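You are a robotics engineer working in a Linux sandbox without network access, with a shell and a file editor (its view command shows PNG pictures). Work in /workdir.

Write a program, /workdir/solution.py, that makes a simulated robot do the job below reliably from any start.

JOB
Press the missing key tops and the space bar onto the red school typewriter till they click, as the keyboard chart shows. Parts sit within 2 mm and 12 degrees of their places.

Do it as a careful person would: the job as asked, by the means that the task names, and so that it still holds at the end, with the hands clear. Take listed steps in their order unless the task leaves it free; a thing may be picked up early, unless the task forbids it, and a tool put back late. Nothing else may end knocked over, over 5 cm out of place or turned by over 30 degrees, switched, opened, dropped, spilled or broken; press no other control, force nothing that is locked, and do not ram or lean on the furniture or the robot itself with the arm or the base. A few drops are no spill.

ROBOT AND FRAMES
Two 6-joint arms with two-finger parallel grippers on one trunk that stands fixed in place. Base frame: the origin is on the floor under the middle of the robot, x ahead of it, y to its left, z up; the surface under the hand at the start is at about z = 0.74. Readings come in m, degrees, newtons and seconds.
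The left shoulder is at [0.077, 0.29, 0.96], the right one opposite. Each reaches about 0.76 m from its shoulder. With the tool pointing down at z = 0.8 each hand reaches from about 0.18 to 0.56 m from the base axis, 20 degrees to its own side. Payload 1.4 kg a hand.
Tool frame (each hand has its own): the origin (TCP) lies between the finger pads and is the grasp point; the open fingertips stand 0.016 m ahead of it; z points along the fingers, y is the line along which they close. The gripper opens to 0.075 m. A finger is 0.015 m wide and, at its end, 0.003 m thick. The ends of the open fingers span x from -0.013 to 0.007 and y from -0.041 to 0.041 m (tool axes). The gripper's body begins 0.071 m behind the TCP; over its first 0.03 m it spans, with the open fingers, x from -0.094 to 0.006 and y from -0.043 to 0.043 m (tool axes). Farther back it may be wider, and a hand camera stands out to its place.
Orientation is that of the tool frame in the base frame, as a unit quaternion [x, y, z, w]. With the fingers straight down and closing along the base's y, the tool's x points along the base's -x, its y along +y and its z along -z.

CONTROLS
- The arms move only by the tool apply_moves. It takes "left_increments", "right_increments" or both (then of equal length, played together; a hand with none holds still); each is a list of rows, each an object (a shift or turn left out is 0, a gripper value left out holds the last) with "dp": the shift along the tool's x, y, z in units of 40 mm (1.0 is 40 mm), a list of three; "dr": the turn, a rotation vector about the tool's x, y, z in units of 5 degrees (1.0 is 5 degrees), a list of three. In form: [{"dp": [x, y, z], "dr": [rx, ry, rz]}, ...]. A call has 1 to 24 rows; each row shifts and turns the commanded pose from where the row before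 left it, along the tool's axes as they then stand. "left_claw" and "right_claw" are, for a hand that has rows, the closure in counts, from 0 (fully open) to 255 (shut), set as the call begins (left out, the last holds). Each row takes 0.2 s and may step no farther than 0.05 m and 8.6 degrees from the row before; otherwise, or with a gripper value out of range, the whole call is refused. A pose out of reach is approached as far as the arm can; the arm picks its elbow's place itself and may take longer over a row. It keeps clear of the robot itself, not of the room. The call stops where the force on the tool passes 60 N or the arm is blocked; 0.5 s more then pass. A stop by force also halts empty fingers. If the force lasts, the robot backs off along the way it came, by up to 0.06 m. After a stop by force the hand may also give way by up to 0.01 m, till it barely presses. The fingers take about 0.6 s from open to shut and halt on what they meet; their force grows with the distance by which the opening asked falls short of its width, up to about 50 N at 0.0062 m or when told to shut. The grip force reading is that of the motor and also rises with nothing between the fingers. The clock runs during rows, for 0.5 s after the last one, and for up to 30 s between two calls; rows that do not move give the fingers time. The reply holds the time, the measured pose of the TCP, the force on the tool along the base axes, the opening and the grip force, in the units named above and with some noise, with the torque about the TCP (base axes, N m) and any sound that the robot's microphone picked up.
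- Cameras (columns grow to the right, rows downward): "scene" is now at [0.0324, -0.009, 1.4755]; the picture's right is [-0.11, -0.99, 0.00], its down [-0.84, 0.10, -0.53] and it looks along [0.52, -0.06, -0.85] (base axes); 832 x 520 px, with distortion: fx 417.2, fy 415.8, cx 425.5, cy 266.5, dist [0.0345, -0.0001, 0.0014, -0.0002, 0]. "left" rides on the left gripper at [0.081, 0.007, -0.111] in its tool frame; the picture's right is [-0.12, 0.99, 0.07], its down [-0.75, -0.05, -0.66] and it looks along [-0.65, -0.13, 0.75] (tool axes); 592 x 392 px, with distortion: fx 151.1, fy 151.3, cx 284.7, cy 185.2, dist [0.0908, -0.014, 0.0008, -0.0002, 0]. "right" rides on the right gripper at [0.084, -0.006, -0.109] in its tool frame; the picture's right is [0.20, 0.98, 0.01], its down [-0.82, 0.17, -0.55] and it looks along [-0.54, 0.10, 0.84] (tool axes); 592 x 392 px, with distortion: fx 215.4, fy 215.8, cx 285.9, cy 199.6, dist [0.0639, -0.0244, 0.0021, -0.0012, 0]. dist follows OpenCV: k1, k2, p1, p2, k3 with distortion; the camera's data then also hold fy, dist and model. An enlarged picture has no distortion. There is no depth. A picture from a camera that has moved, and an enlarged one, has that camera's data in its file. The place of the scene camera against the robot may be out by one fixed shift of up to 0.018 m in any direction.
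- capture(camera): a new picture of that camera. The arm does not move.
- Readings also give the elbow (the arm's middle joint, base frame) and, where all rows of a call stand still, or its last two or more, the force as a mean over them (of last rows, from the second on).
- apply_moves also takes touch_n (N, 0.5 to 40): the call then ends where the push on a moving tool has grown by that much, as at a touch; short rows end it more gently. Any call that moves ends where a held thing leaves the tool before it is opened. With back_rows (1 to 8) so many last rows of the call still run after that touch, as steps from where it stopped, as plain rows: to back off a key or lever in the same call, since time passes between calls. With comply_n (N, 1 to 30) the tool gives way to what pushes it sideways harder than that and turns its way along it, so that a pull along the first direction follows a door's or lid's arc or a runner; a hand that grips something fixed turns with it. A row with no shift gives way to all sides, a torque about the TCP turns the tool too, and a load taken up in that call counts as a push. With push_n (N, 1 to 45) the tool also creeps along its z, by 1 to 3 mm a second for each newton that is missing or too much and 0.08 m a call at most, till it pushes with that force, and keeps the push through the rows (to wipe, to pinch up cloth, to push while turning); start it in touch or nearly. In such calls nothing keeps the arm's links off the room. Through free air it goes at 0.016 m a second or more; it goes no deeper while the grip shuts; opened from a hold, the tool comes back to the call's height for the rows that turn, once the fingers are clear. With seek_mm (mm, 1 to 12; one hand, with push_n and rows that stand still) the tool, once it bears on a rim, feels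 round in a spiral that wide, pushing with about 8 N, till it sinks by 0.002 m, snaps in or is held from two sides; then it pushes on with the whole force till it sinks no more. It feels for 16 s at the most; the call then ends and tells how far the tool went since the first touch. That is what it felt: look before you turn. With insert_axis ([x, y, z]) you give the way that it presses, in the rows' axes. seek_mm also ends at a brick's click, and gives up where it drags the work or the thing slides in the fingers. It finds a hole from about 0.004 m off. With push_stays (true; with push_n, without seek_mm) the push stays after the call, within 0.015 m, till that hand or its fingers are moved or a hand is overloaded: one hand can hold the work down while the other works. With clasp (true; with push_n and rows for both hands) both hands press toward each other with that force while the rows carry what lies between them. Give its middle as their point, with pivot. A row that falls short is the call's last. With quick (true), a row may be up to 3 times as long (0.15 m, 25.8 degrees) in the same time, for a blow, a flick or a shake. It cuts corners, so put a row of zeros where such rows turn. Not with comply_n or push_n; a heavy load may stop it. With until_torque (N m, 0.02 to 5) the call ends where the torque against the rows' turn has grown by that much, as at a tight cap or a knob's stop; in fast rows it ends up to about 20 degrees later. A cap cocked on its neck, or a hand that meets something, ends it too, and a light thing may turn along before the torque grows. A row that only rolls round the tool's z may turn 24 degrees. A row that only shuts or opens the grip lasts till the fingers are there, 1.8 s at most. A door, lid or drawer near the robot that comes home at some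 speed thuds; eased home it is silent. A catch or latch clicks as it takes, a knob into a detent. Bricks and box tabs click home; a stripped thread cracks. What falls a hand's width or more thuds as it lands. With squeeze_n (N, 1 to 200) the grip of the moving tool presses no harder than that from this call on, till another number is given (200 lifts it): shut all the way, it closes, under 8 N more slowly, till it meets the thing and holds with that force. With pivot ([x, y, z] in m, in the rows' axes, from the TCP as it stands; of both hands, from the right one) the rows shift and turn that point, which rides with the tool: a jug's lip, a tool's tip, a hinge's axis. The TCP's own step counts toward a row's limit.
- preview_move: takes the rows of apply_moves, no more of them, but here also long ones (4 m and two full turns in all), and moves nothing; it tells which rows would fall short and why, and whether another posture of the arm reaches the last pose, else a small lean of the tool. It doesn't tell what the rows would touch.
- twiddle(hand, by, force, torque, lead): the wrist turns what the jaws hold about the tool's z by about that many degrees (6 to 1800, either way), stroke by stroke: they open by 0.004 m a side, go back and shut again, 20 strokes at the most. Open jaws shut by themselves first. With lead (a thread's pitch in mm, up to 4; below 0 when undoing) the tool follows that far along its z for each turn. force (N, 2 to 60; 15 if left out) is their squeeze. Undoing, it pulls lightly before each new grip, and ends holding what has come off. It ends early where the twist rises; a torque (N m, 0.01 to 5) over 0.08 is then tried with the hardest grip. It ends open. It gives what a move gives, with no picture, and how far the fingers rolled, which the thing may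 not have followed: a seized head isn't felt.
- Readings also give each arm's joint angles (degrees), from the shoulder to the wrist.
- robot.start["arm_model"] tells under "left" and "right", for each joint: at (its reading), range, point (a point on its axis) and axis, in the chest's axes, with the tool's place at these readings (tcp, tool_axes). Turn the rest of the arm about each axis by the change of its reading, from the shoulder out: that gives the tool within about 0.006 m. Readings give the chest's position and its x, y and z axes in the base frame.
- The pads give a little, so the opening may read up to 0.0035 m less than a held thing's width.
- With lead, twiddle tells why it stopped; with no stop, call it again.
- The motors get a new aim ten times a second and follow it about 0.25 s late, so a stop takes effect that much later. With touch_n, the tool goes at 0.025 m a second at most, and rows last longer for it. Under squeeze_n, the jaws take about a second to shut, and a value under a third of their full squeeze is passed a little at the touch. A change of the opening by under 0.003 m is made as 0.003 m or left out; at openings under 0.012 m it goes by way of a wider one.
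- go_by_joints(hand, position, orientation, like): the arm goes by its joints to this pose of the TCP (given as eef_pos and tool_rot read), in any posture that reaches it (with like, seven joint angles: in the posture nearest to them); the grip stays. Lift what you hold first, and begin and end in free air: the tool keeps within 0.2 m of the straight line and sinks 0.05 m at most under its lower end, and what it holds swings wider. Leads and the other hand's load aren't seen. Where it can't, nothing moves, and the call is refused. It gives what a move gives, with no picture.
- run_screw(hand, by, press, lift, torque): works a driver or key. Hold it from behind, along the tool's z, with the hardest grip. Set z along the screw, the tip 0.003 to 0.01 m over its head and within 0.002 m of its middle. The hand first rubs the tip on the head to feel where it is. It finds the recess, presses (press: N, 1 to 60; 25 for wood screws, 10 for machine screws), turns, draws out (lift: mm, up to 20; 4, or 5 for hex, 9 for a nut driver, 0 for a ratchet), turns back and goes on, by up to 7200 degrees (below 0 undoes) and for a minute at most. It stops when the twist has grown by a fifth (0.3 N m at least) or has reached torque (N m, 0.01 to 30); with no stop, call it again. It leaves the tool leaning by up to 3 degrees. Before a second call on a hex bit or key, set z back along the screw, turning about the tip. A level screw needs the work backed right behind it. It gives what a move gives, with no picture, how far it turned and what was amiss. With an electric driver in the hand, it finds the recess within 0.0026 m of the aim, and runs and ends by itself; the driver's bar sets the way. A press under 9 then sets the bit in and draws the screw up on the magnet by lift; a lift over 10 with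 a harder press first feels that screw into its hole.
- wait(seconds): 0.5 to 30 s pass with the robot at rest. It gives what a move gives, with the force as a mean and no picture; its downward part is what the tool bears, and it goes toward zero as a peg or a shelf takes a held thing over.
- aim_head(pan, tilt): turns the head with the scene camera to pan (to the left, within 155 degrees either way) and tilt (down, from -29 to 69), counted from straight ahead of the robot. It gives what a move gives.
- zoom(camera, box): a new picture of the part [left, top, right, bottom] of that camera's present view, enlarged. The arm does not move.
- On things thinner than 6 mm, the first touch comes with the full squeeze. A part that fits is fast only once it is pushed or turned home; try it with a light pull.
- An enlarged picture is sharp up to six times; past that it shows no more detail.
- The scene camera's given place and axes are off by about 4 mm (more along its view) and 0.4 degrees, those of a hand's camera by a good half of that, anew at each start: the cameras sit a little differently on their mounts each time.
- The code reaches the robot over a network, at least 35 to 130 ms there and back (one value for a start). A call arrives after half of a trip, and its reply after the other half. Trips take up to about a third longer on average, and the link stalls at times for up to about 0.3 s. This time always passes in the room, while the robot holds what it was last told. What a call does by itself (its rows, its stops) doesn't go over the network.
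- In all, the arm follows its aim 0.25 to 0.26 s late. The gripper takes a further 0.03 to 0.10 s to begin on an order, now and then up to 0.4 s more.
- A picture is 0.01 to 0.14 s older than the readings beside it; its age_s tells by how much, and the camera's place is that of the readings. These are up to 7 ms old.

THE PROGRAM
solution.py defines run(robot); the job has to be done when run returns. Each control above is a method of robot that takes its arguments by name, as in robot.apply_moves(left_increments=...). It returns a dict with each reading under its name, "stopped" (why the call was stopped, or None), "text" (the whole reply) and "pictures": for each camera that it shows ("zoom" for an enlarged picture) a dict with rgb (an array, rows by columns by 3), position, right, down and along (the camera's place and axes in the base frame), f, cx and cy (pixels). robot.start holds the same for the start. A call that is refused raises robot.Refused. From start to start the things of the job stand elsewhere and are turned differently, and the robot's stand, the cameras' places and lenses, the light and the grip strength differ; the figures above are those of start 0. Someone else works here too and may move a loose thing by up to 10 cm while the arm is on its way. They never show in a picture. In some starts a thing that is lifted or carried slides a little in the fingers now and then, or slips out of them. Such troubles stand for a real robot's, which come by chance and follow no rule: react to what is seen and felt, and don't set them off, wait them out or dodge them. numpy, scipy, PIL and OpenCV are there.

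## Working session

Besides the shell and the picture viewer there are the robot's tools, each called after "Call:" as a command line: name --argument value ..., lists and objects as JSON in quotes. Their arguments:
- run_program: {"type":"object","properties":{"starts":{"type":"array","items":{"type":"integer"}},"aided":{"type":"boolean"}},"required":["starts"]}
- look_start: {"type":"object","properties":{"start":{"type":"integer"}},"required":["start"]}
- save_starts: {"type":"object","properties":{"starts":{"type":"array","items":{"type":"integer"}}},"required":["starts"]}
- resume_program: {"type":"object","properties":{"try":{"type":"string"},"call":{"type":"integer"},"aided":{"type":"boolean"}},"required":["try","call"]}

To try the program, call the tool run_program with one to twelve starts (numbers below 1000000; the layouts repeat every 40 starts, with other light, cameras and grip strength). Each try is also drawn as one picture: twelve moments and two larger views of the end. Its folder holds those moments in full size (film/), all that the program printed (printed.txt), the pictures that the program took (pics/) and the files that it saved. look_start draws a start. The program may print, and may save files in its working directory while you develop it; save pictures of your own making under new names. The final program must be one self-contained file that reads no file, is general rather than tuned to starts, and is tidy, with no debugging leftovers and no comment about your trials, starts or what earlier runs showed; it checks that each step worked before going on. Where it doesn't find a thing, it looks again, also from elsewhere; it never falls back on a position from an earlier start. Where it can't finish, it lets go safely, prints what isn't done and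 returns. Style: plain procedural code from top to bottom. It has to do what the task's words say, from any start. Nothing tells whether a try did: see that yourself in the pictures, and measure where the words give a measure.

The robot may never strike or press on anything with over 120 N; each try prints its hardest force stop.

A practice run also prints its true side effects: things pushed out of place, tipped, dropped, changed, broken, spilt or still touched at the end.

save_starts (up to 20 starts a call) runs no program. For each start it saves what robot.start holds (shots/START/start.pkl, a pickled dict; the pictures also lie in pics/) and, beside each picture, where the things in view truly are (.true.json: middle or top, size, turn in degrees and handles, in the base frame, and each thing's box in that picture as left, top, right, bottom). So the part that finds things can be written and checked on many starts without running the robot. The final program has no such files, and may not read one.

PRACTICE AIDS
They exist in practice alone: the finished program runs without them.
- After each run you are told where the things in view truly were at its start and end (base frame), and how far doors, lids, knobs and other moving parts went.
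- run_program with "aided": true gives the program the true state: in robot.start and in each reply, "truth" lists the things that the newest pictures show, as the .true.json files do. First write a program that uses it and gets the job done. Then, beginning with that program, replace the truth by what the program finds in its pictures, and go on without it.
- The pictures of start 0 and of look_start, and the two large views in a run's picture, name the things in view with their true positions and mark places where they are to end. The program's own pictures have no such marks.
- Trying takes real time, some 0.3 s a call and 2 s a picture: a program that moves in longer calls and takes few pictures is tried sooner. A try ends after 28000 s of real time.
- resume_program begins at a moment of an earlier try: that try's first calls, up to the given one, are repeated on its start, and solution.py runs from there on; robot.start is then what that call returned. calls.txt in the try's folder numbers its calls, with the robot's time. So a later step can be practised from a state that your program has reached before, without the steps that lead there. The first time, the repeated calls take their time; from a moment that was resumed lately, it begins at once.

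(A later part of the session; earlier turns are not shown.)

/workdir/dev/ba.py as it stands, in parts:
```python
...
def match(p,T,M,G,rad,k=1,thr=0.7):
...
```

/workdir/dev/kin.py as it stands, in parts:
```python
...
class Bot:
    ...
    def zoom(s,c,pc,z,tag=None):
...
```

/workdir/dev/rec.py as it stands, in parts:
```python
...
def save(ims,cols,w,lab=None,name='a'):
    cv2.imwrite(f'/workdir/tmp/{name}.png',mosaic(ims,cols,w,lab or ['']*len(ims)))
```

View /workdir/tmp/a.png

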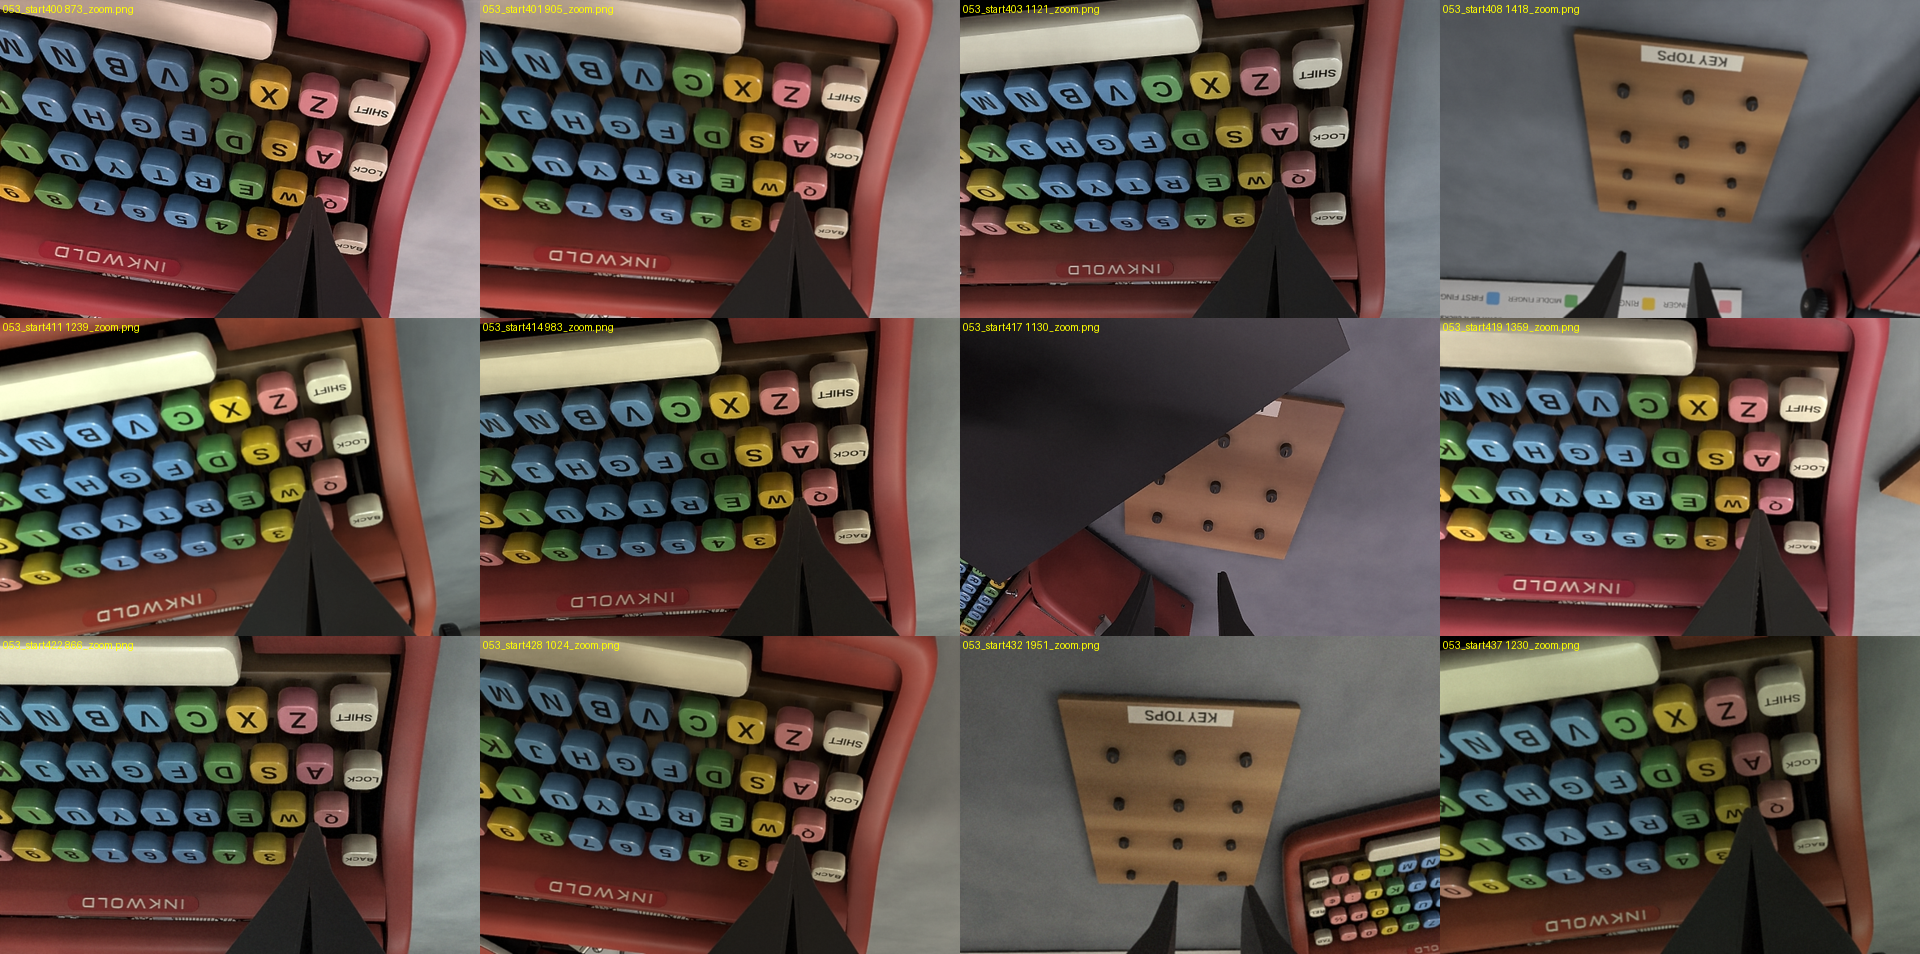

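```bash
cd /workdir && cat > dev/last.py <<'EOF'
import sys, glob, re, os
import numpy as np, cv2
from PIL import Image, ImageDraw
runs = sorted(glob.glob('runs/' + sys.argv[1]))
mode = sys.argv[2]
W = 480
tiles = []
def blue(p):
    im = cv2.imread(p, cv2.IMREAD_REDUCED_COLOR_4)
    h = cv2.cvtColor(im, cv2.COLOR_BGR2HSV)
    m = (h[..., 0] > 92) & (h[..., 0] < 120) & (h[..., 1] > 75) & (h[..., 2] > 45)
    r = ((h[..., 0] < 8) | (h[..., 0] > 168)) & (h[..., 1] > 110) & (h[..., 2] > 35)
    return m.mean(), (np.nonzero(m)[1].mean() / m.shape[1] if m.any() else 0), r.mean()
for r in runs:
    ps = sorted(glob.glob(r + '/pics/*zoom.png'), key=lambda p: int(re.match(r'\d+', os.path.basename(p)).group()))
    for p in ps[::-1]:
        share, x, red = blue(p)
        if red > 0.1 and (share > 0.05 if mode == 'left' else share > 0.035 and x > 0.72):
            break
    im = Image.open(p).convert('RGB').rotate(180)
    im = im.resize((W, int(W * im.height / im.width)))
    ImageDraw.Draw(im).text((3, 3), r[5:] + ' ' + os.path.basename(p), fill=(255, 255, 0))
    tiles.append(im)
H = max(t.height for t in tiles)
cols = 4
out = Image.new('RGB', (W * cols, H * ((len(tiles) + cols - 1) // cols)))
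for i, t in enumerate(tiles):
    out.paste(t, (i % cols * W, i // cols * H))
out.save('tmp/%s.png' % mode)
print(out.size)
EOF
python3 dev/last.py '053_*' left; python3 dev/last.py '053_*' right; grep -n "MISSING_ROWS\|FITTED_ROWS" -A4 dev/p0.py | head -30
```

```text
(1920, 954)
(1920, 954)
32:FITTED_ROWS = [
33-    (list("234567890"), -77.7, 18.49, -48.75, 66.4),
34-    (list("QWERTYUIOP") + ["half"], -87.1, 18.39, -67.8, 57.45),
35-    ([";", "cent"], 83.1, 17.95, -86.35, 48.5),
36-    ([",", "/"], 55.5, 36.75, -105.25, 39.5),
--
45:MISSING_ROWS = [
46-    (["space bar"], 8.0, 0.0, -124.6, 37.0),
47-    (["SHIFT"], 111.05, 0.0, -106.2, 39.5),
48-    (list("MNBVCXZ"), 36.95, -18.49, -105.05, 39.5),
49-    (["SHIFT"], -94.1, 0.0, -106.2, 39.5),
```

View /workdir/tmp/left.png

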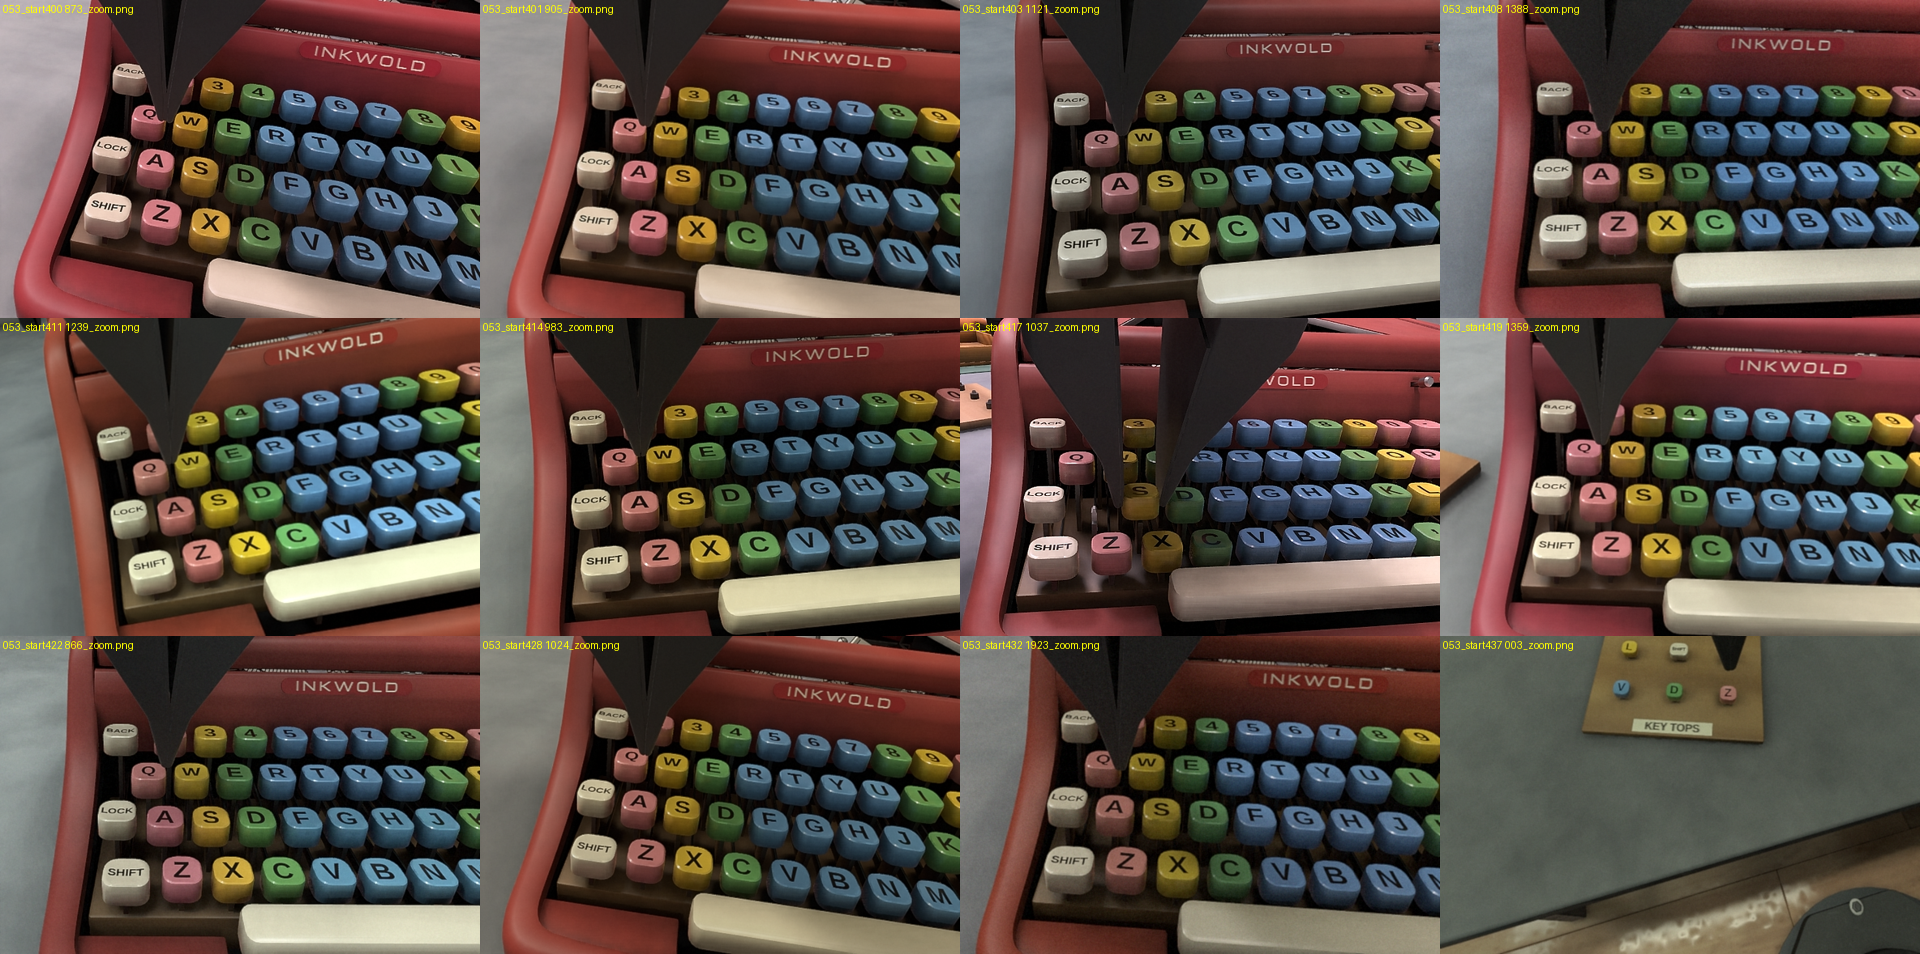

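View /workdir/tmp/right.png

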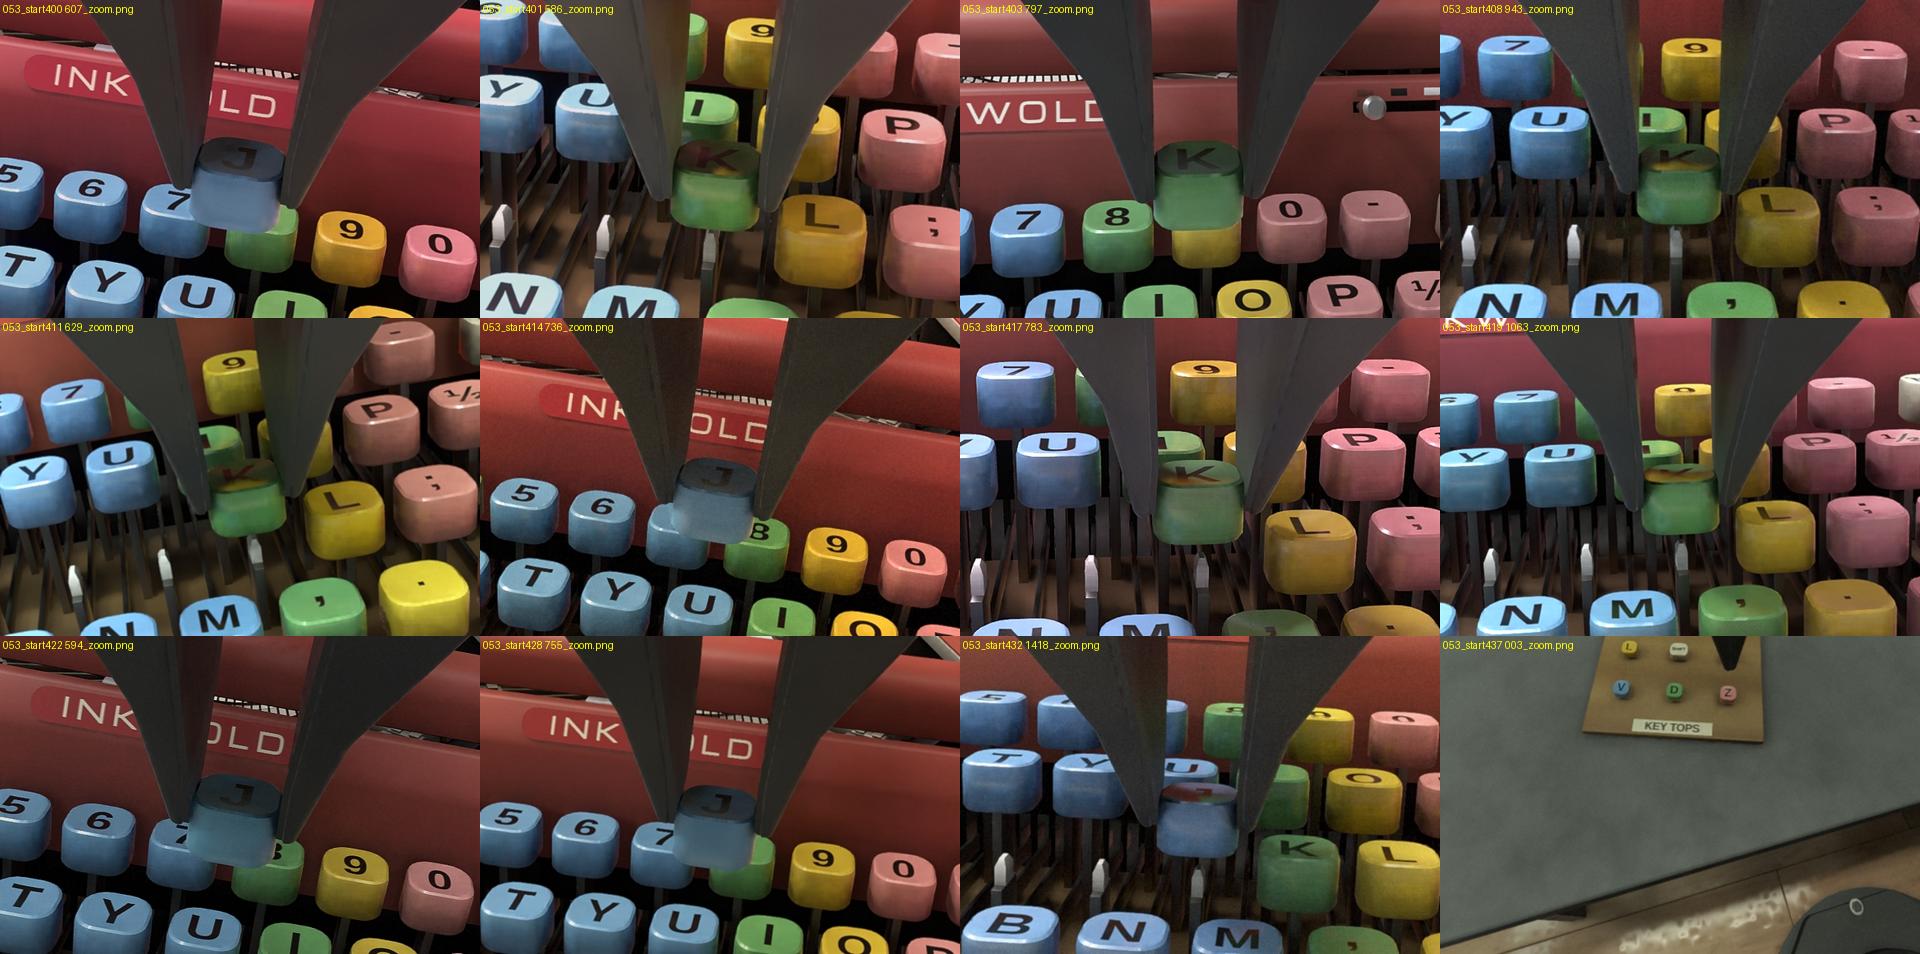

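```bash
cd /workdir && cat runs/053_start400/pics/873_zoom.json | head -c 600; echo; cat > dev/rs.py <<'EOF'
import sys, glob, re, os, json
import numpy as np
from PIL import Image, ImageDraw
# args: run prefix, then start:x,y,z,yaw of the L key at the end
W = 480
tiles = []
for a in sys.argv[2:]:
    s, v = a.split(':'); x, y, z, yaw = map(float, v.split(','))
    c, sn = np.cos(np.radians(yaw)), np.sin(np.radians(yaw))
    R = np.array([[c, -sn, 0], [sn, c, 0], [0, 0, 1]])
    P = np.array([x, y, z]) + R @ np.array([46, -20, -4]) * 0.00096
    r = 'runs/%s_start%s' % (sys.argv[1], s)
    ps = sorted(glob.glob(r + '/pics/*zoom.json'), key=lambda p: int(re.match(r'\d+', os.path.basename(p)).group()))
    for p in ps[::-1]:
        j = json.load(open(p))
        im = Image.open(p[:-4] + 'png')
        d = P - np.array(j['position'])
        zz = d @ np.array(j['along'])
        u = j['cx'] + j['f'] * (d @ np.array(j['right'])) / zz
        w = j['cy'] + j['f'] * (d @ np.array(j['down'])) / zz
        if 0 < zz < 0.2 and 0.12 < u / im.width < 0.88 and 0.12 < w / im.height < 0.6:
            break
    im = im.convert('RGB').rotate(180)
    im = im.resize((W, int(W * im.height / im.width)))
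    ImageDraw.Draw(im).text((3, 3), r[5:] + ' ' + os.path.basename(p), fill=(255, 255, 0))
    tiles.append(im)
H = max(t.height for t in tiles)
out = Image.new('RGB', (W * 4, H * ((len(tiles) + 3) // 4)))
for i, t in enumerate(tiles):
    out.paste(t, (i % 4 * W, i // 4 * H))
out.save('tmp/right.png')
EOF
python3 dev/rs.py 053 400:0.461,-0.121,0.787,-86 401:0.371,-0.196,0.791,-86 403:0.366,0.011,0.777,-98 408:0.479,-0.117,0.793,-108 411:0.406,-0.07,0.78,-115 414:0.401,0.005,0.789,-105 417:0.366,0.443,0.78,12 419:0.448,-0.123,0.79,-80 422:0.43,-0.009,0.782,-106 428:0.464,-0.116,0.791,-93 432:0.573,-0.135,0.789,-71 437:0.433,-0.097,0.781,-113
```

```text
{"position": [0.333, 0.0037, 0.9014], "right": [-0.1824, 0.9827, -0.0321], "down": [0.4972, 0.1204, 0.8592], "along": [0.8483, 0.1407, -0.5106], "f": 486.1, "cx": 385.6, "cy": 290.8, "age_s": 0.082}
```

View /workdir/tmp/right.png

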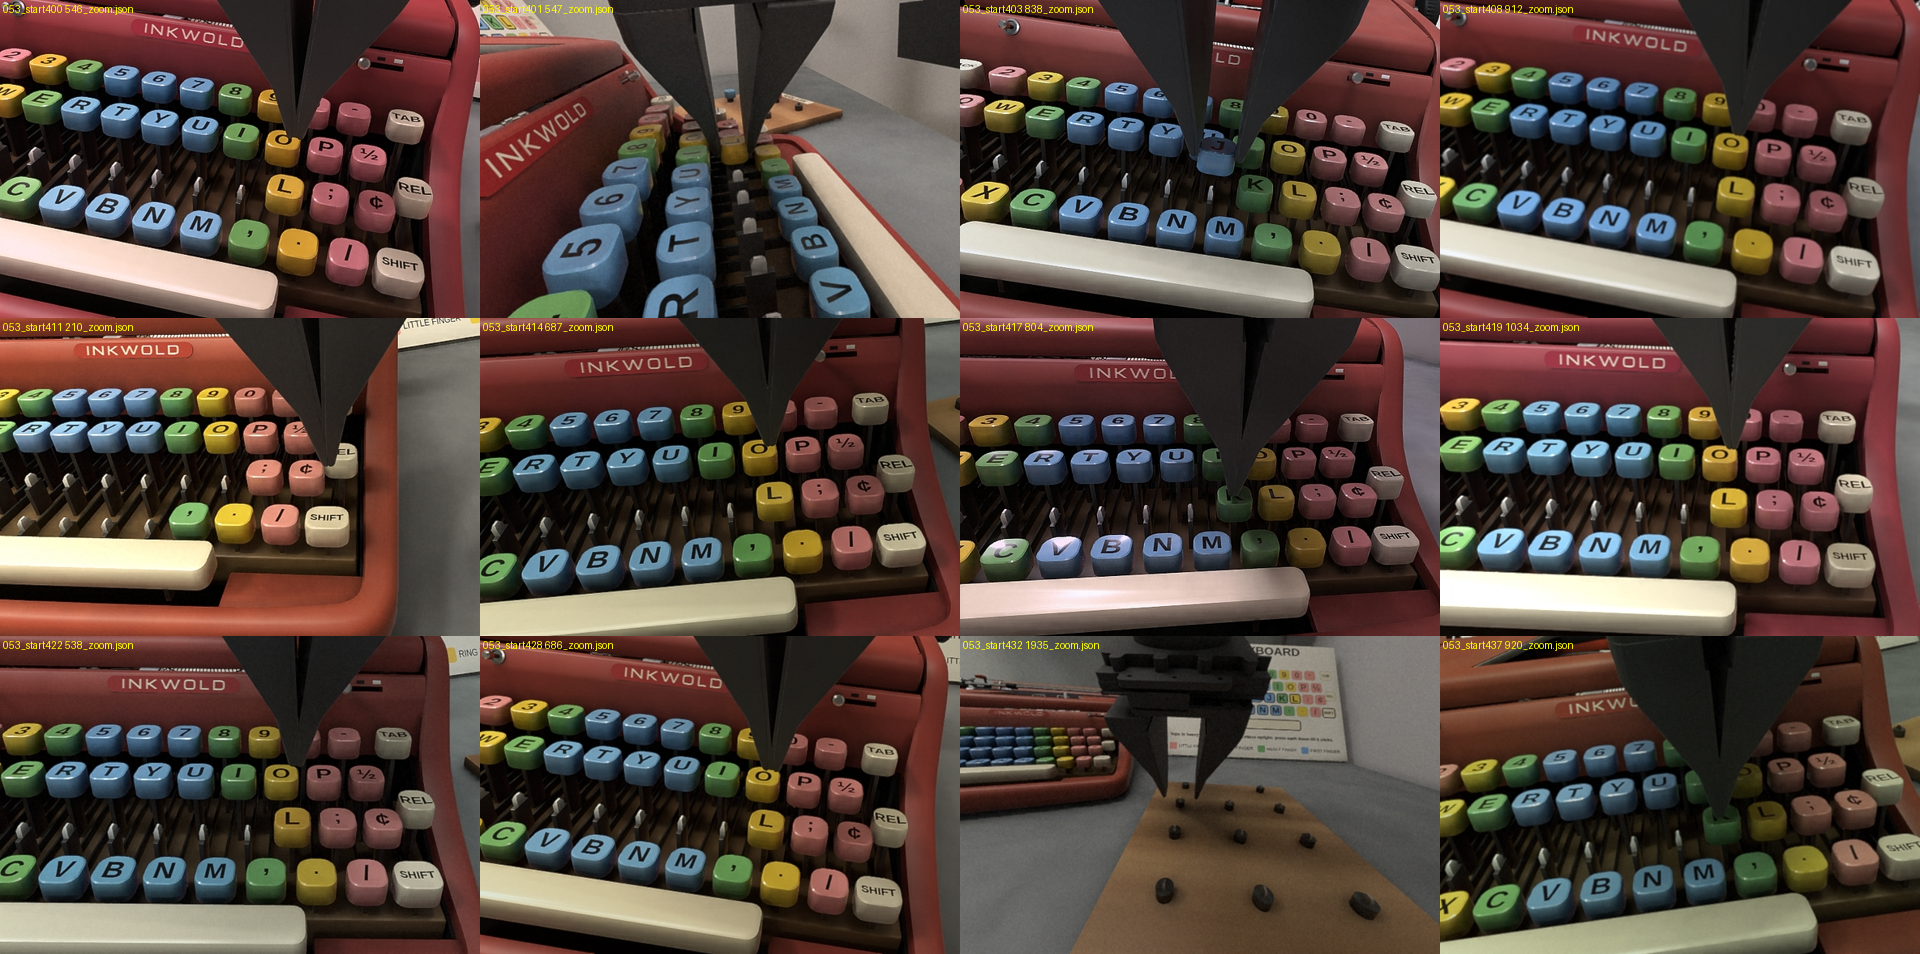

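```bash
cd /workdir && sed -i 's/if 0 < zz < 0.2 and 0.12 < u/if 0 < zz < float(os.environ.get("ZZ", 0.2)) and np.array(j["along"]) @ R[:, 0] < 0.4 and 0.12 < u/' dev/rs.py && ZZ=0.15 python3 dev/rs.py 053 401:0.371,-0.196,0.791,-86 432:0.573,-0.135,0.789,-71; cmp solution.py runs/053_start400/solution.py && echo same
```

```text
same
```

View /workdir/tmp/right.png

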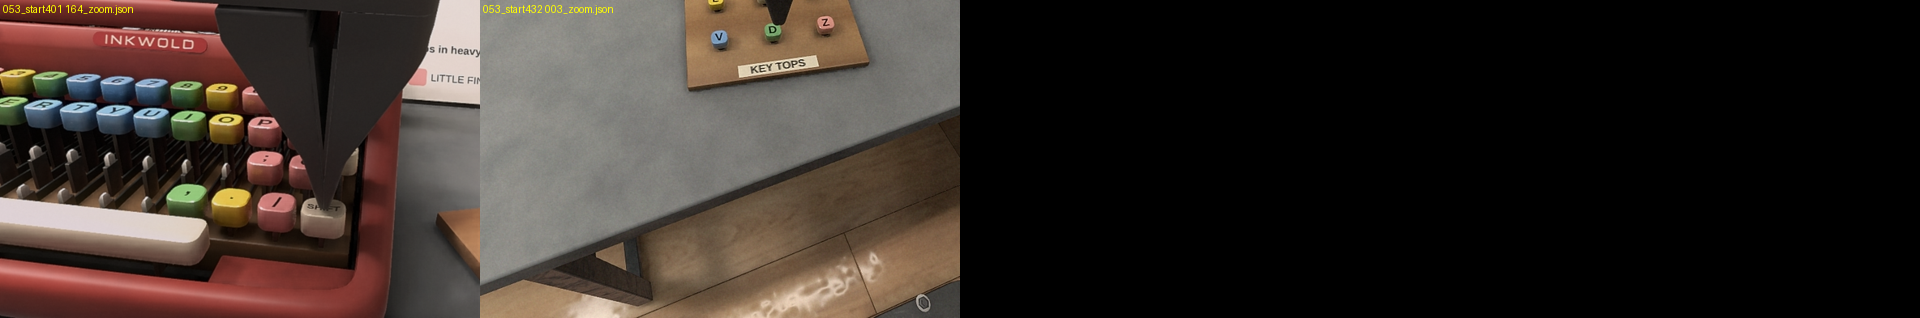

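```bash
cd /workdir && python3 - <<'EOF'
import glob, re, os
from PIL import Image, ImageDraw
def ordered(r): return sorted(glob.glob(r + '/pics/*.png'), key=lambda p: int(re.match(r'\d+', os.path.basename(p)).group()))
a = ordered('runs/053_start401'); i = [k for k, p in enumerate(a) if '/164_' in p][0]
ps = a[i + 1:i + 3] + [ordered('runs/053_start432')[-1]]
out = Image.new('RGB', (1800, 400))
for k, p in enumerate(ps):
    im = Image.open(p).convert('RGB').rotate(180).resize((600, 400))
    ImageDraw.Draw(im).text((3, 3), p[5:], fill=(255, 255, 0)); out.paste(im, (600 * k, 0))
out.save('tmp/a.png')
EOF
for d in runs/053_*; do echo "$d: $(awk '{print $4}' $d/calls.txt | sort | uniq -c | tr '\n' ' ')"; done; grep -n -i "stop\|force" runs/053_start408/calls.txt | head; cat dev/p7.py | grep -v '#D' | head -150
```

```text
runs/053_start400:     447 apply_moves     373 zoom 
runs/053_start401:     454 apply_moves     398 zoom 
runs/053_start403:     606 apply_moves     457 zoom 
runs/053_start408:     729 apply_moves     626 zoom 
runs/053_start411:     631 apply_moves     548 zoom 
runs/053_start414:     537 apply_moves     394 zoom 
runs/053_start417:     592 apply_moves     481 zoom 
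runs/053_start419:     741 apply_moves     558 zoom 
runs/053_start422:     440 apply_moves     370 zoom 
runs/053_start428:     539 apply_moves     428 zoom 
runs/053_start432:     995 apply_moves     885 zoom 
runs/053_start437:     648 apply_moves     522 zoom 
# ---------------------------------------------------------------- getting back a key that fell

def fixtures(job, thing):
    """What stands on a thing, as boxes in its frame: (colour, middle, half size)."""
    tops = [(part.name, part.place[:3, 3], part.size) for part in parts_on(job, thing)]
    if thing is job.keyboard:
        tops += [(name, place[:3, 3], KEY_SIZE if colour_of(name) != IVORY else PART_SIZES["SHIFT"])
                 for name, place in places_in(FITTED_ROWS + PLAIN_ROWS)]
        others = [(part.seat[:3, 3] + (0, 0, PEG_TOP), (3, 6, 12)) for part in job.parts[1:]] + HOUSING
    else:
        tops.append(("label", (0, LABEL_Y, LABEL_Z), (70, 14, 1)))
        others = [(np.add(peg, (0, 0, PEG_TOP)), (8, 8, 12)) for peg in PEGS]
        length = thing.back - BOARD_FRONT
        others.append(((0, BOARD_FRONT + length / 2, BOARD_TOP - 3), (2 * BOARD_SIDE, length, 5)))
    boxes = [(colour_of(name), top, size) for name, top, size in tops] + [(None, *box) for box in others]
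    return [(colour, np.subtract(top, (0, 0, size[2] / 2)), np.divide(size, 2)) for colour, top, size in boxes]


def stray_colour(job, hand, part, view, depth):
    """A picture of where there is a key-sized patch of a key's colour that no other key accounts for."""
    likeness = np.exp(-(norm(chroma(cv2.GaussianBlur(view.rgb, (0, 0), 1)) - part.tint, axis=2)
                        / (0.02 + 0.3 * norm(part.tint))) ** 2)
    for thing in [job.keyboard] + job.racks:
        matrix = view.matrix @ frame_of(job, thing, hand)
        for colour, middle, half in fixtures(job, thing):
            if colour == colour_of(part.name) and apply(matrix, middle + CUBE * half)[:, 2].min() > 30:
                cv2.fillConvexPoly(likeness, cv2.convexHull(np.int32(project(matrix, middle + CUBE * (half + 1)))), 0)
    near, around = (cv2.GaussianBlur(likeness, (0, 0), spread * view.focal / depth) for spread in (3.5, 10))
    return np.maximum(near - around, 0)


def hover(job, hand, thing, point, stances, width=0):
    """Go slowly to the first of some stances over a point that leaves the arm room, or else to the roomiest."""
    room = np.minimum(ease(job, hand, thing, shift(*point), stances, 0), 18)
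    if room.max() < -5:
        raise Setback("it fell out of reach")
    travel(job, hand, above(job, hand, thing, shift(*point), stances[room.argmax()], 0), width, 18)


def seek(job, hand, part, aim, distance, extent):
    """Look for a key round the point aim, from three sides. Returns the nearest thing and the key's place in it."""
    things = sorted([job.keyboard] + job.racks, key=lambda thing: norm(apply(thing.level, thing.middle) - aim))
    thing, seen = things[0], []
    aim = apply(inv(frame_of(job, thing, hand)), aim)
    bearing = bearing_of(apply(thing.level, aim) - shoulder_of(hand)) - yaw_of(thing.level)
    for swing in (-35, 0, 35):
        hover(job, hand, thing, aim, attitude(bearing + swing, np.arange(0, 60, 5)) @ shift(0, 0, -distance))
        for other in things[:2]:
            look(job, hand, other, zoom=0.75)
        pose = frame_of(job, thing, hand)
        view = snap(job, hand, apply(pose, aim), 190 / (extent + 30))
        seen.append((view.matrix @ pose, stray_colour(job, hand, part, view, apply(view.matrix @ pose, aim)[2])))
    floor = 0 if thing is job.keyboard else BOARD_BOTTOM
    for span, step in ((extent, 3), (4, 0.5)):
        offsets = np.arange(-span, span + step, step)
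        heights = [z for z in aim[2] + offsets if floor + 2 < z < floor + 120]
        grid = np.meshgrid(aim[0] + offsets, aim[1] + offsets, heights)
        points = np.stack(grid, axis=-1).reshape(len(offsets), -1, 3)
        scores = np.cbrt(np.prod([cv2.remap(layer, np.float32(project(matrix, points)), None, cv2.INTER_LINEAR) + 0.01
                                  for matrix, layer in seen], axis=0))
        on_typewriter = depth_in((-130, 145, -146, 140), apply(inv(job.keyboard.level) @ thing.level, points)) > 0
        on_chart = depth_in(CHART_ROOM, apply(inv(bench_of(job)) @ thing.level, points)) > 0
        scores *= on_typewriter | (points[..., 2] < floor + 28) & ~on_chart
        aim = points.reshape(-1, 3)[scores.argmax()]
    if scores.max() < 0.15:
        raise Setback("it fell and was not found")
    if scores.max() > 0.36:
        part.place, part.searches = frame_of(job, thing, hand) @ shift(*aim), 0
    return thing, aim


def freedom(job, hand, part, thing, middle, grips):
    """How well each grip suits a loose key: by the arm's reach, what stands round the key, and what has failed."""
    fingers = carried(grips, FINGER_POINTS) + middle
    gaps = np.min([(abs(fingers - centre) - half).max(axis=2) for _, centre, half in fixtures(job, thing)], axis=(0, 2))
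    room = ease(job, hand, thing, shift(*middle), grips)
    merit = room + 19 * np.minimum(room, 8) + 8 * np.minimum(gaps, 4) + 20 * np.minimum(gaps, 1)
    return merit - 3 * distrust(part, hand, grips)


def freest_pinch(job, hand, part, thing, middle):
    """The best way to pinch a key however it lies."""
    grips = np.array([grip_pose(quarter, lean, 3.5, -5) for quarter in range(0, 360, 15) for lean in range(5, 46, 10)])
    return grips[np.argmax(freedom(job, hand, part, thing, middle, grips) + 20 * grips[:, 2, 0])]


def pinch(job, hand, part, thing, middle, grip):
    part.failed.append((hand, grip))
    hover(job, hand, thing, middle, [shift(z=30) @ grip], 20)
    descend(job, hand, thing, shift(*middle), grip, (20, 12, 4, 0))
    play(job, hand, [{}] * 6, 0, squeeze_n=6)
    if not 8 < opening(job, hand) < 19:
        play(job, hand, [{}] * 4, 20)
        raise Setback("it fell and could not be picked up")
    part.on = hand
    part.failed.pop()
    lift(job, hand, thing, 30, 5, width=0, squeeze_n=12)


def handiest_cell(job, hand):
    """The rack, and the spot between its pegs, that is within easiest reach and has the fewest keys round it."""
    cells = list(product(job.racks, CELLS))
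    costs = [abs(norm(apply(rack.level, cell) - shoulder_of(hand)) - 380)
             + 50 * sum(norm(part.place[:2, 3] - cell[:2]) < 40 for part in parts_on(job, rack))
             for rack, cell in cells]
    return cells[np.argmin(costs)]


def lay_down(job, hand, part, rack, middle, grip):
    approach(job, hand, rack, shift(*middle), grip, 35)
    descend(job, hand, rack, shift(*middle), grip, (15, 4, 0))
    part.on, part.place = None, frame_of(job, rack, hand) @ shift(*middle)
    play(job, hand, [{}] * 4, opening(job, hand) + 7)
    lift(job, hand, rack, 30, 4)


def let_go(job, part):
    """Give up a part that a hand still holds, and leave it on a rack."""
    hand = part.on
    rack, middle = handiest_cell(job, hand)
    grip = freest_pinch(job, hand, part, rack, middle)
    hover(job, hand, rack, middle, [shift(z=45) @ grip])
    descend(job, hand, rack, shift(*middle), grip, range(28, -1, -4))
    part.on, part.place = None, None
    play(job, hand, [{}] * 4, opening(job, hand) + 7)
    lift(job, hand, rack, 30, 4)


def fit_lie(part, sights, middle):
    """How well, and in what pose, a key on a rack's board fits some sights of it, by its letter and its socket."""
    faces = [(part.name, shift(z=5)), ("socket", turn(y=180) @ shift(z=5))]
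    rests = [turn(x=angle) for angle in (0, 90, 180, -90)] + [turn(y=angle) for angle in (90, -90)]
    lies = [shift(*middle[:2], BOARD_TOP + abs(rest[2, :3]) @ part.size / 2) @ turn(z=yaw) @ rest
            for rest in rests for yaw in range(0, 360, 10)]
    for radius in (9, 3, 3):
        results = []
        for lie in lies:
            merit, drift = 1e-6, np.zeros(3)
            for (view, pose), (glyph, face) in product(sights, faces):
                ray = unit(apply(inv(pose @ lie @ face), view.eye))
                if ray[2] > 0.3:
                    score, offset = match_glyph(view, pose @ lie @ face, glyph, radius)
                    offset, ray = np.array([offset, ray]) @ (lie @ face)[:3, :3].T
                    weight = max(score - 0.6, 0) ** 3
                    merit, drift = merit + weight, drift + weight * (offset - ray * offset[2] / ray[2])
            results.append((merit, shift(*drift / merit) @ lie))
        merit, best = max(results, key=lambda result: result[0])
        lies = [best @ turn(*yaw * best[2, :3]) for yaw in range(-12, 13, 2)]
    return merit, best
```

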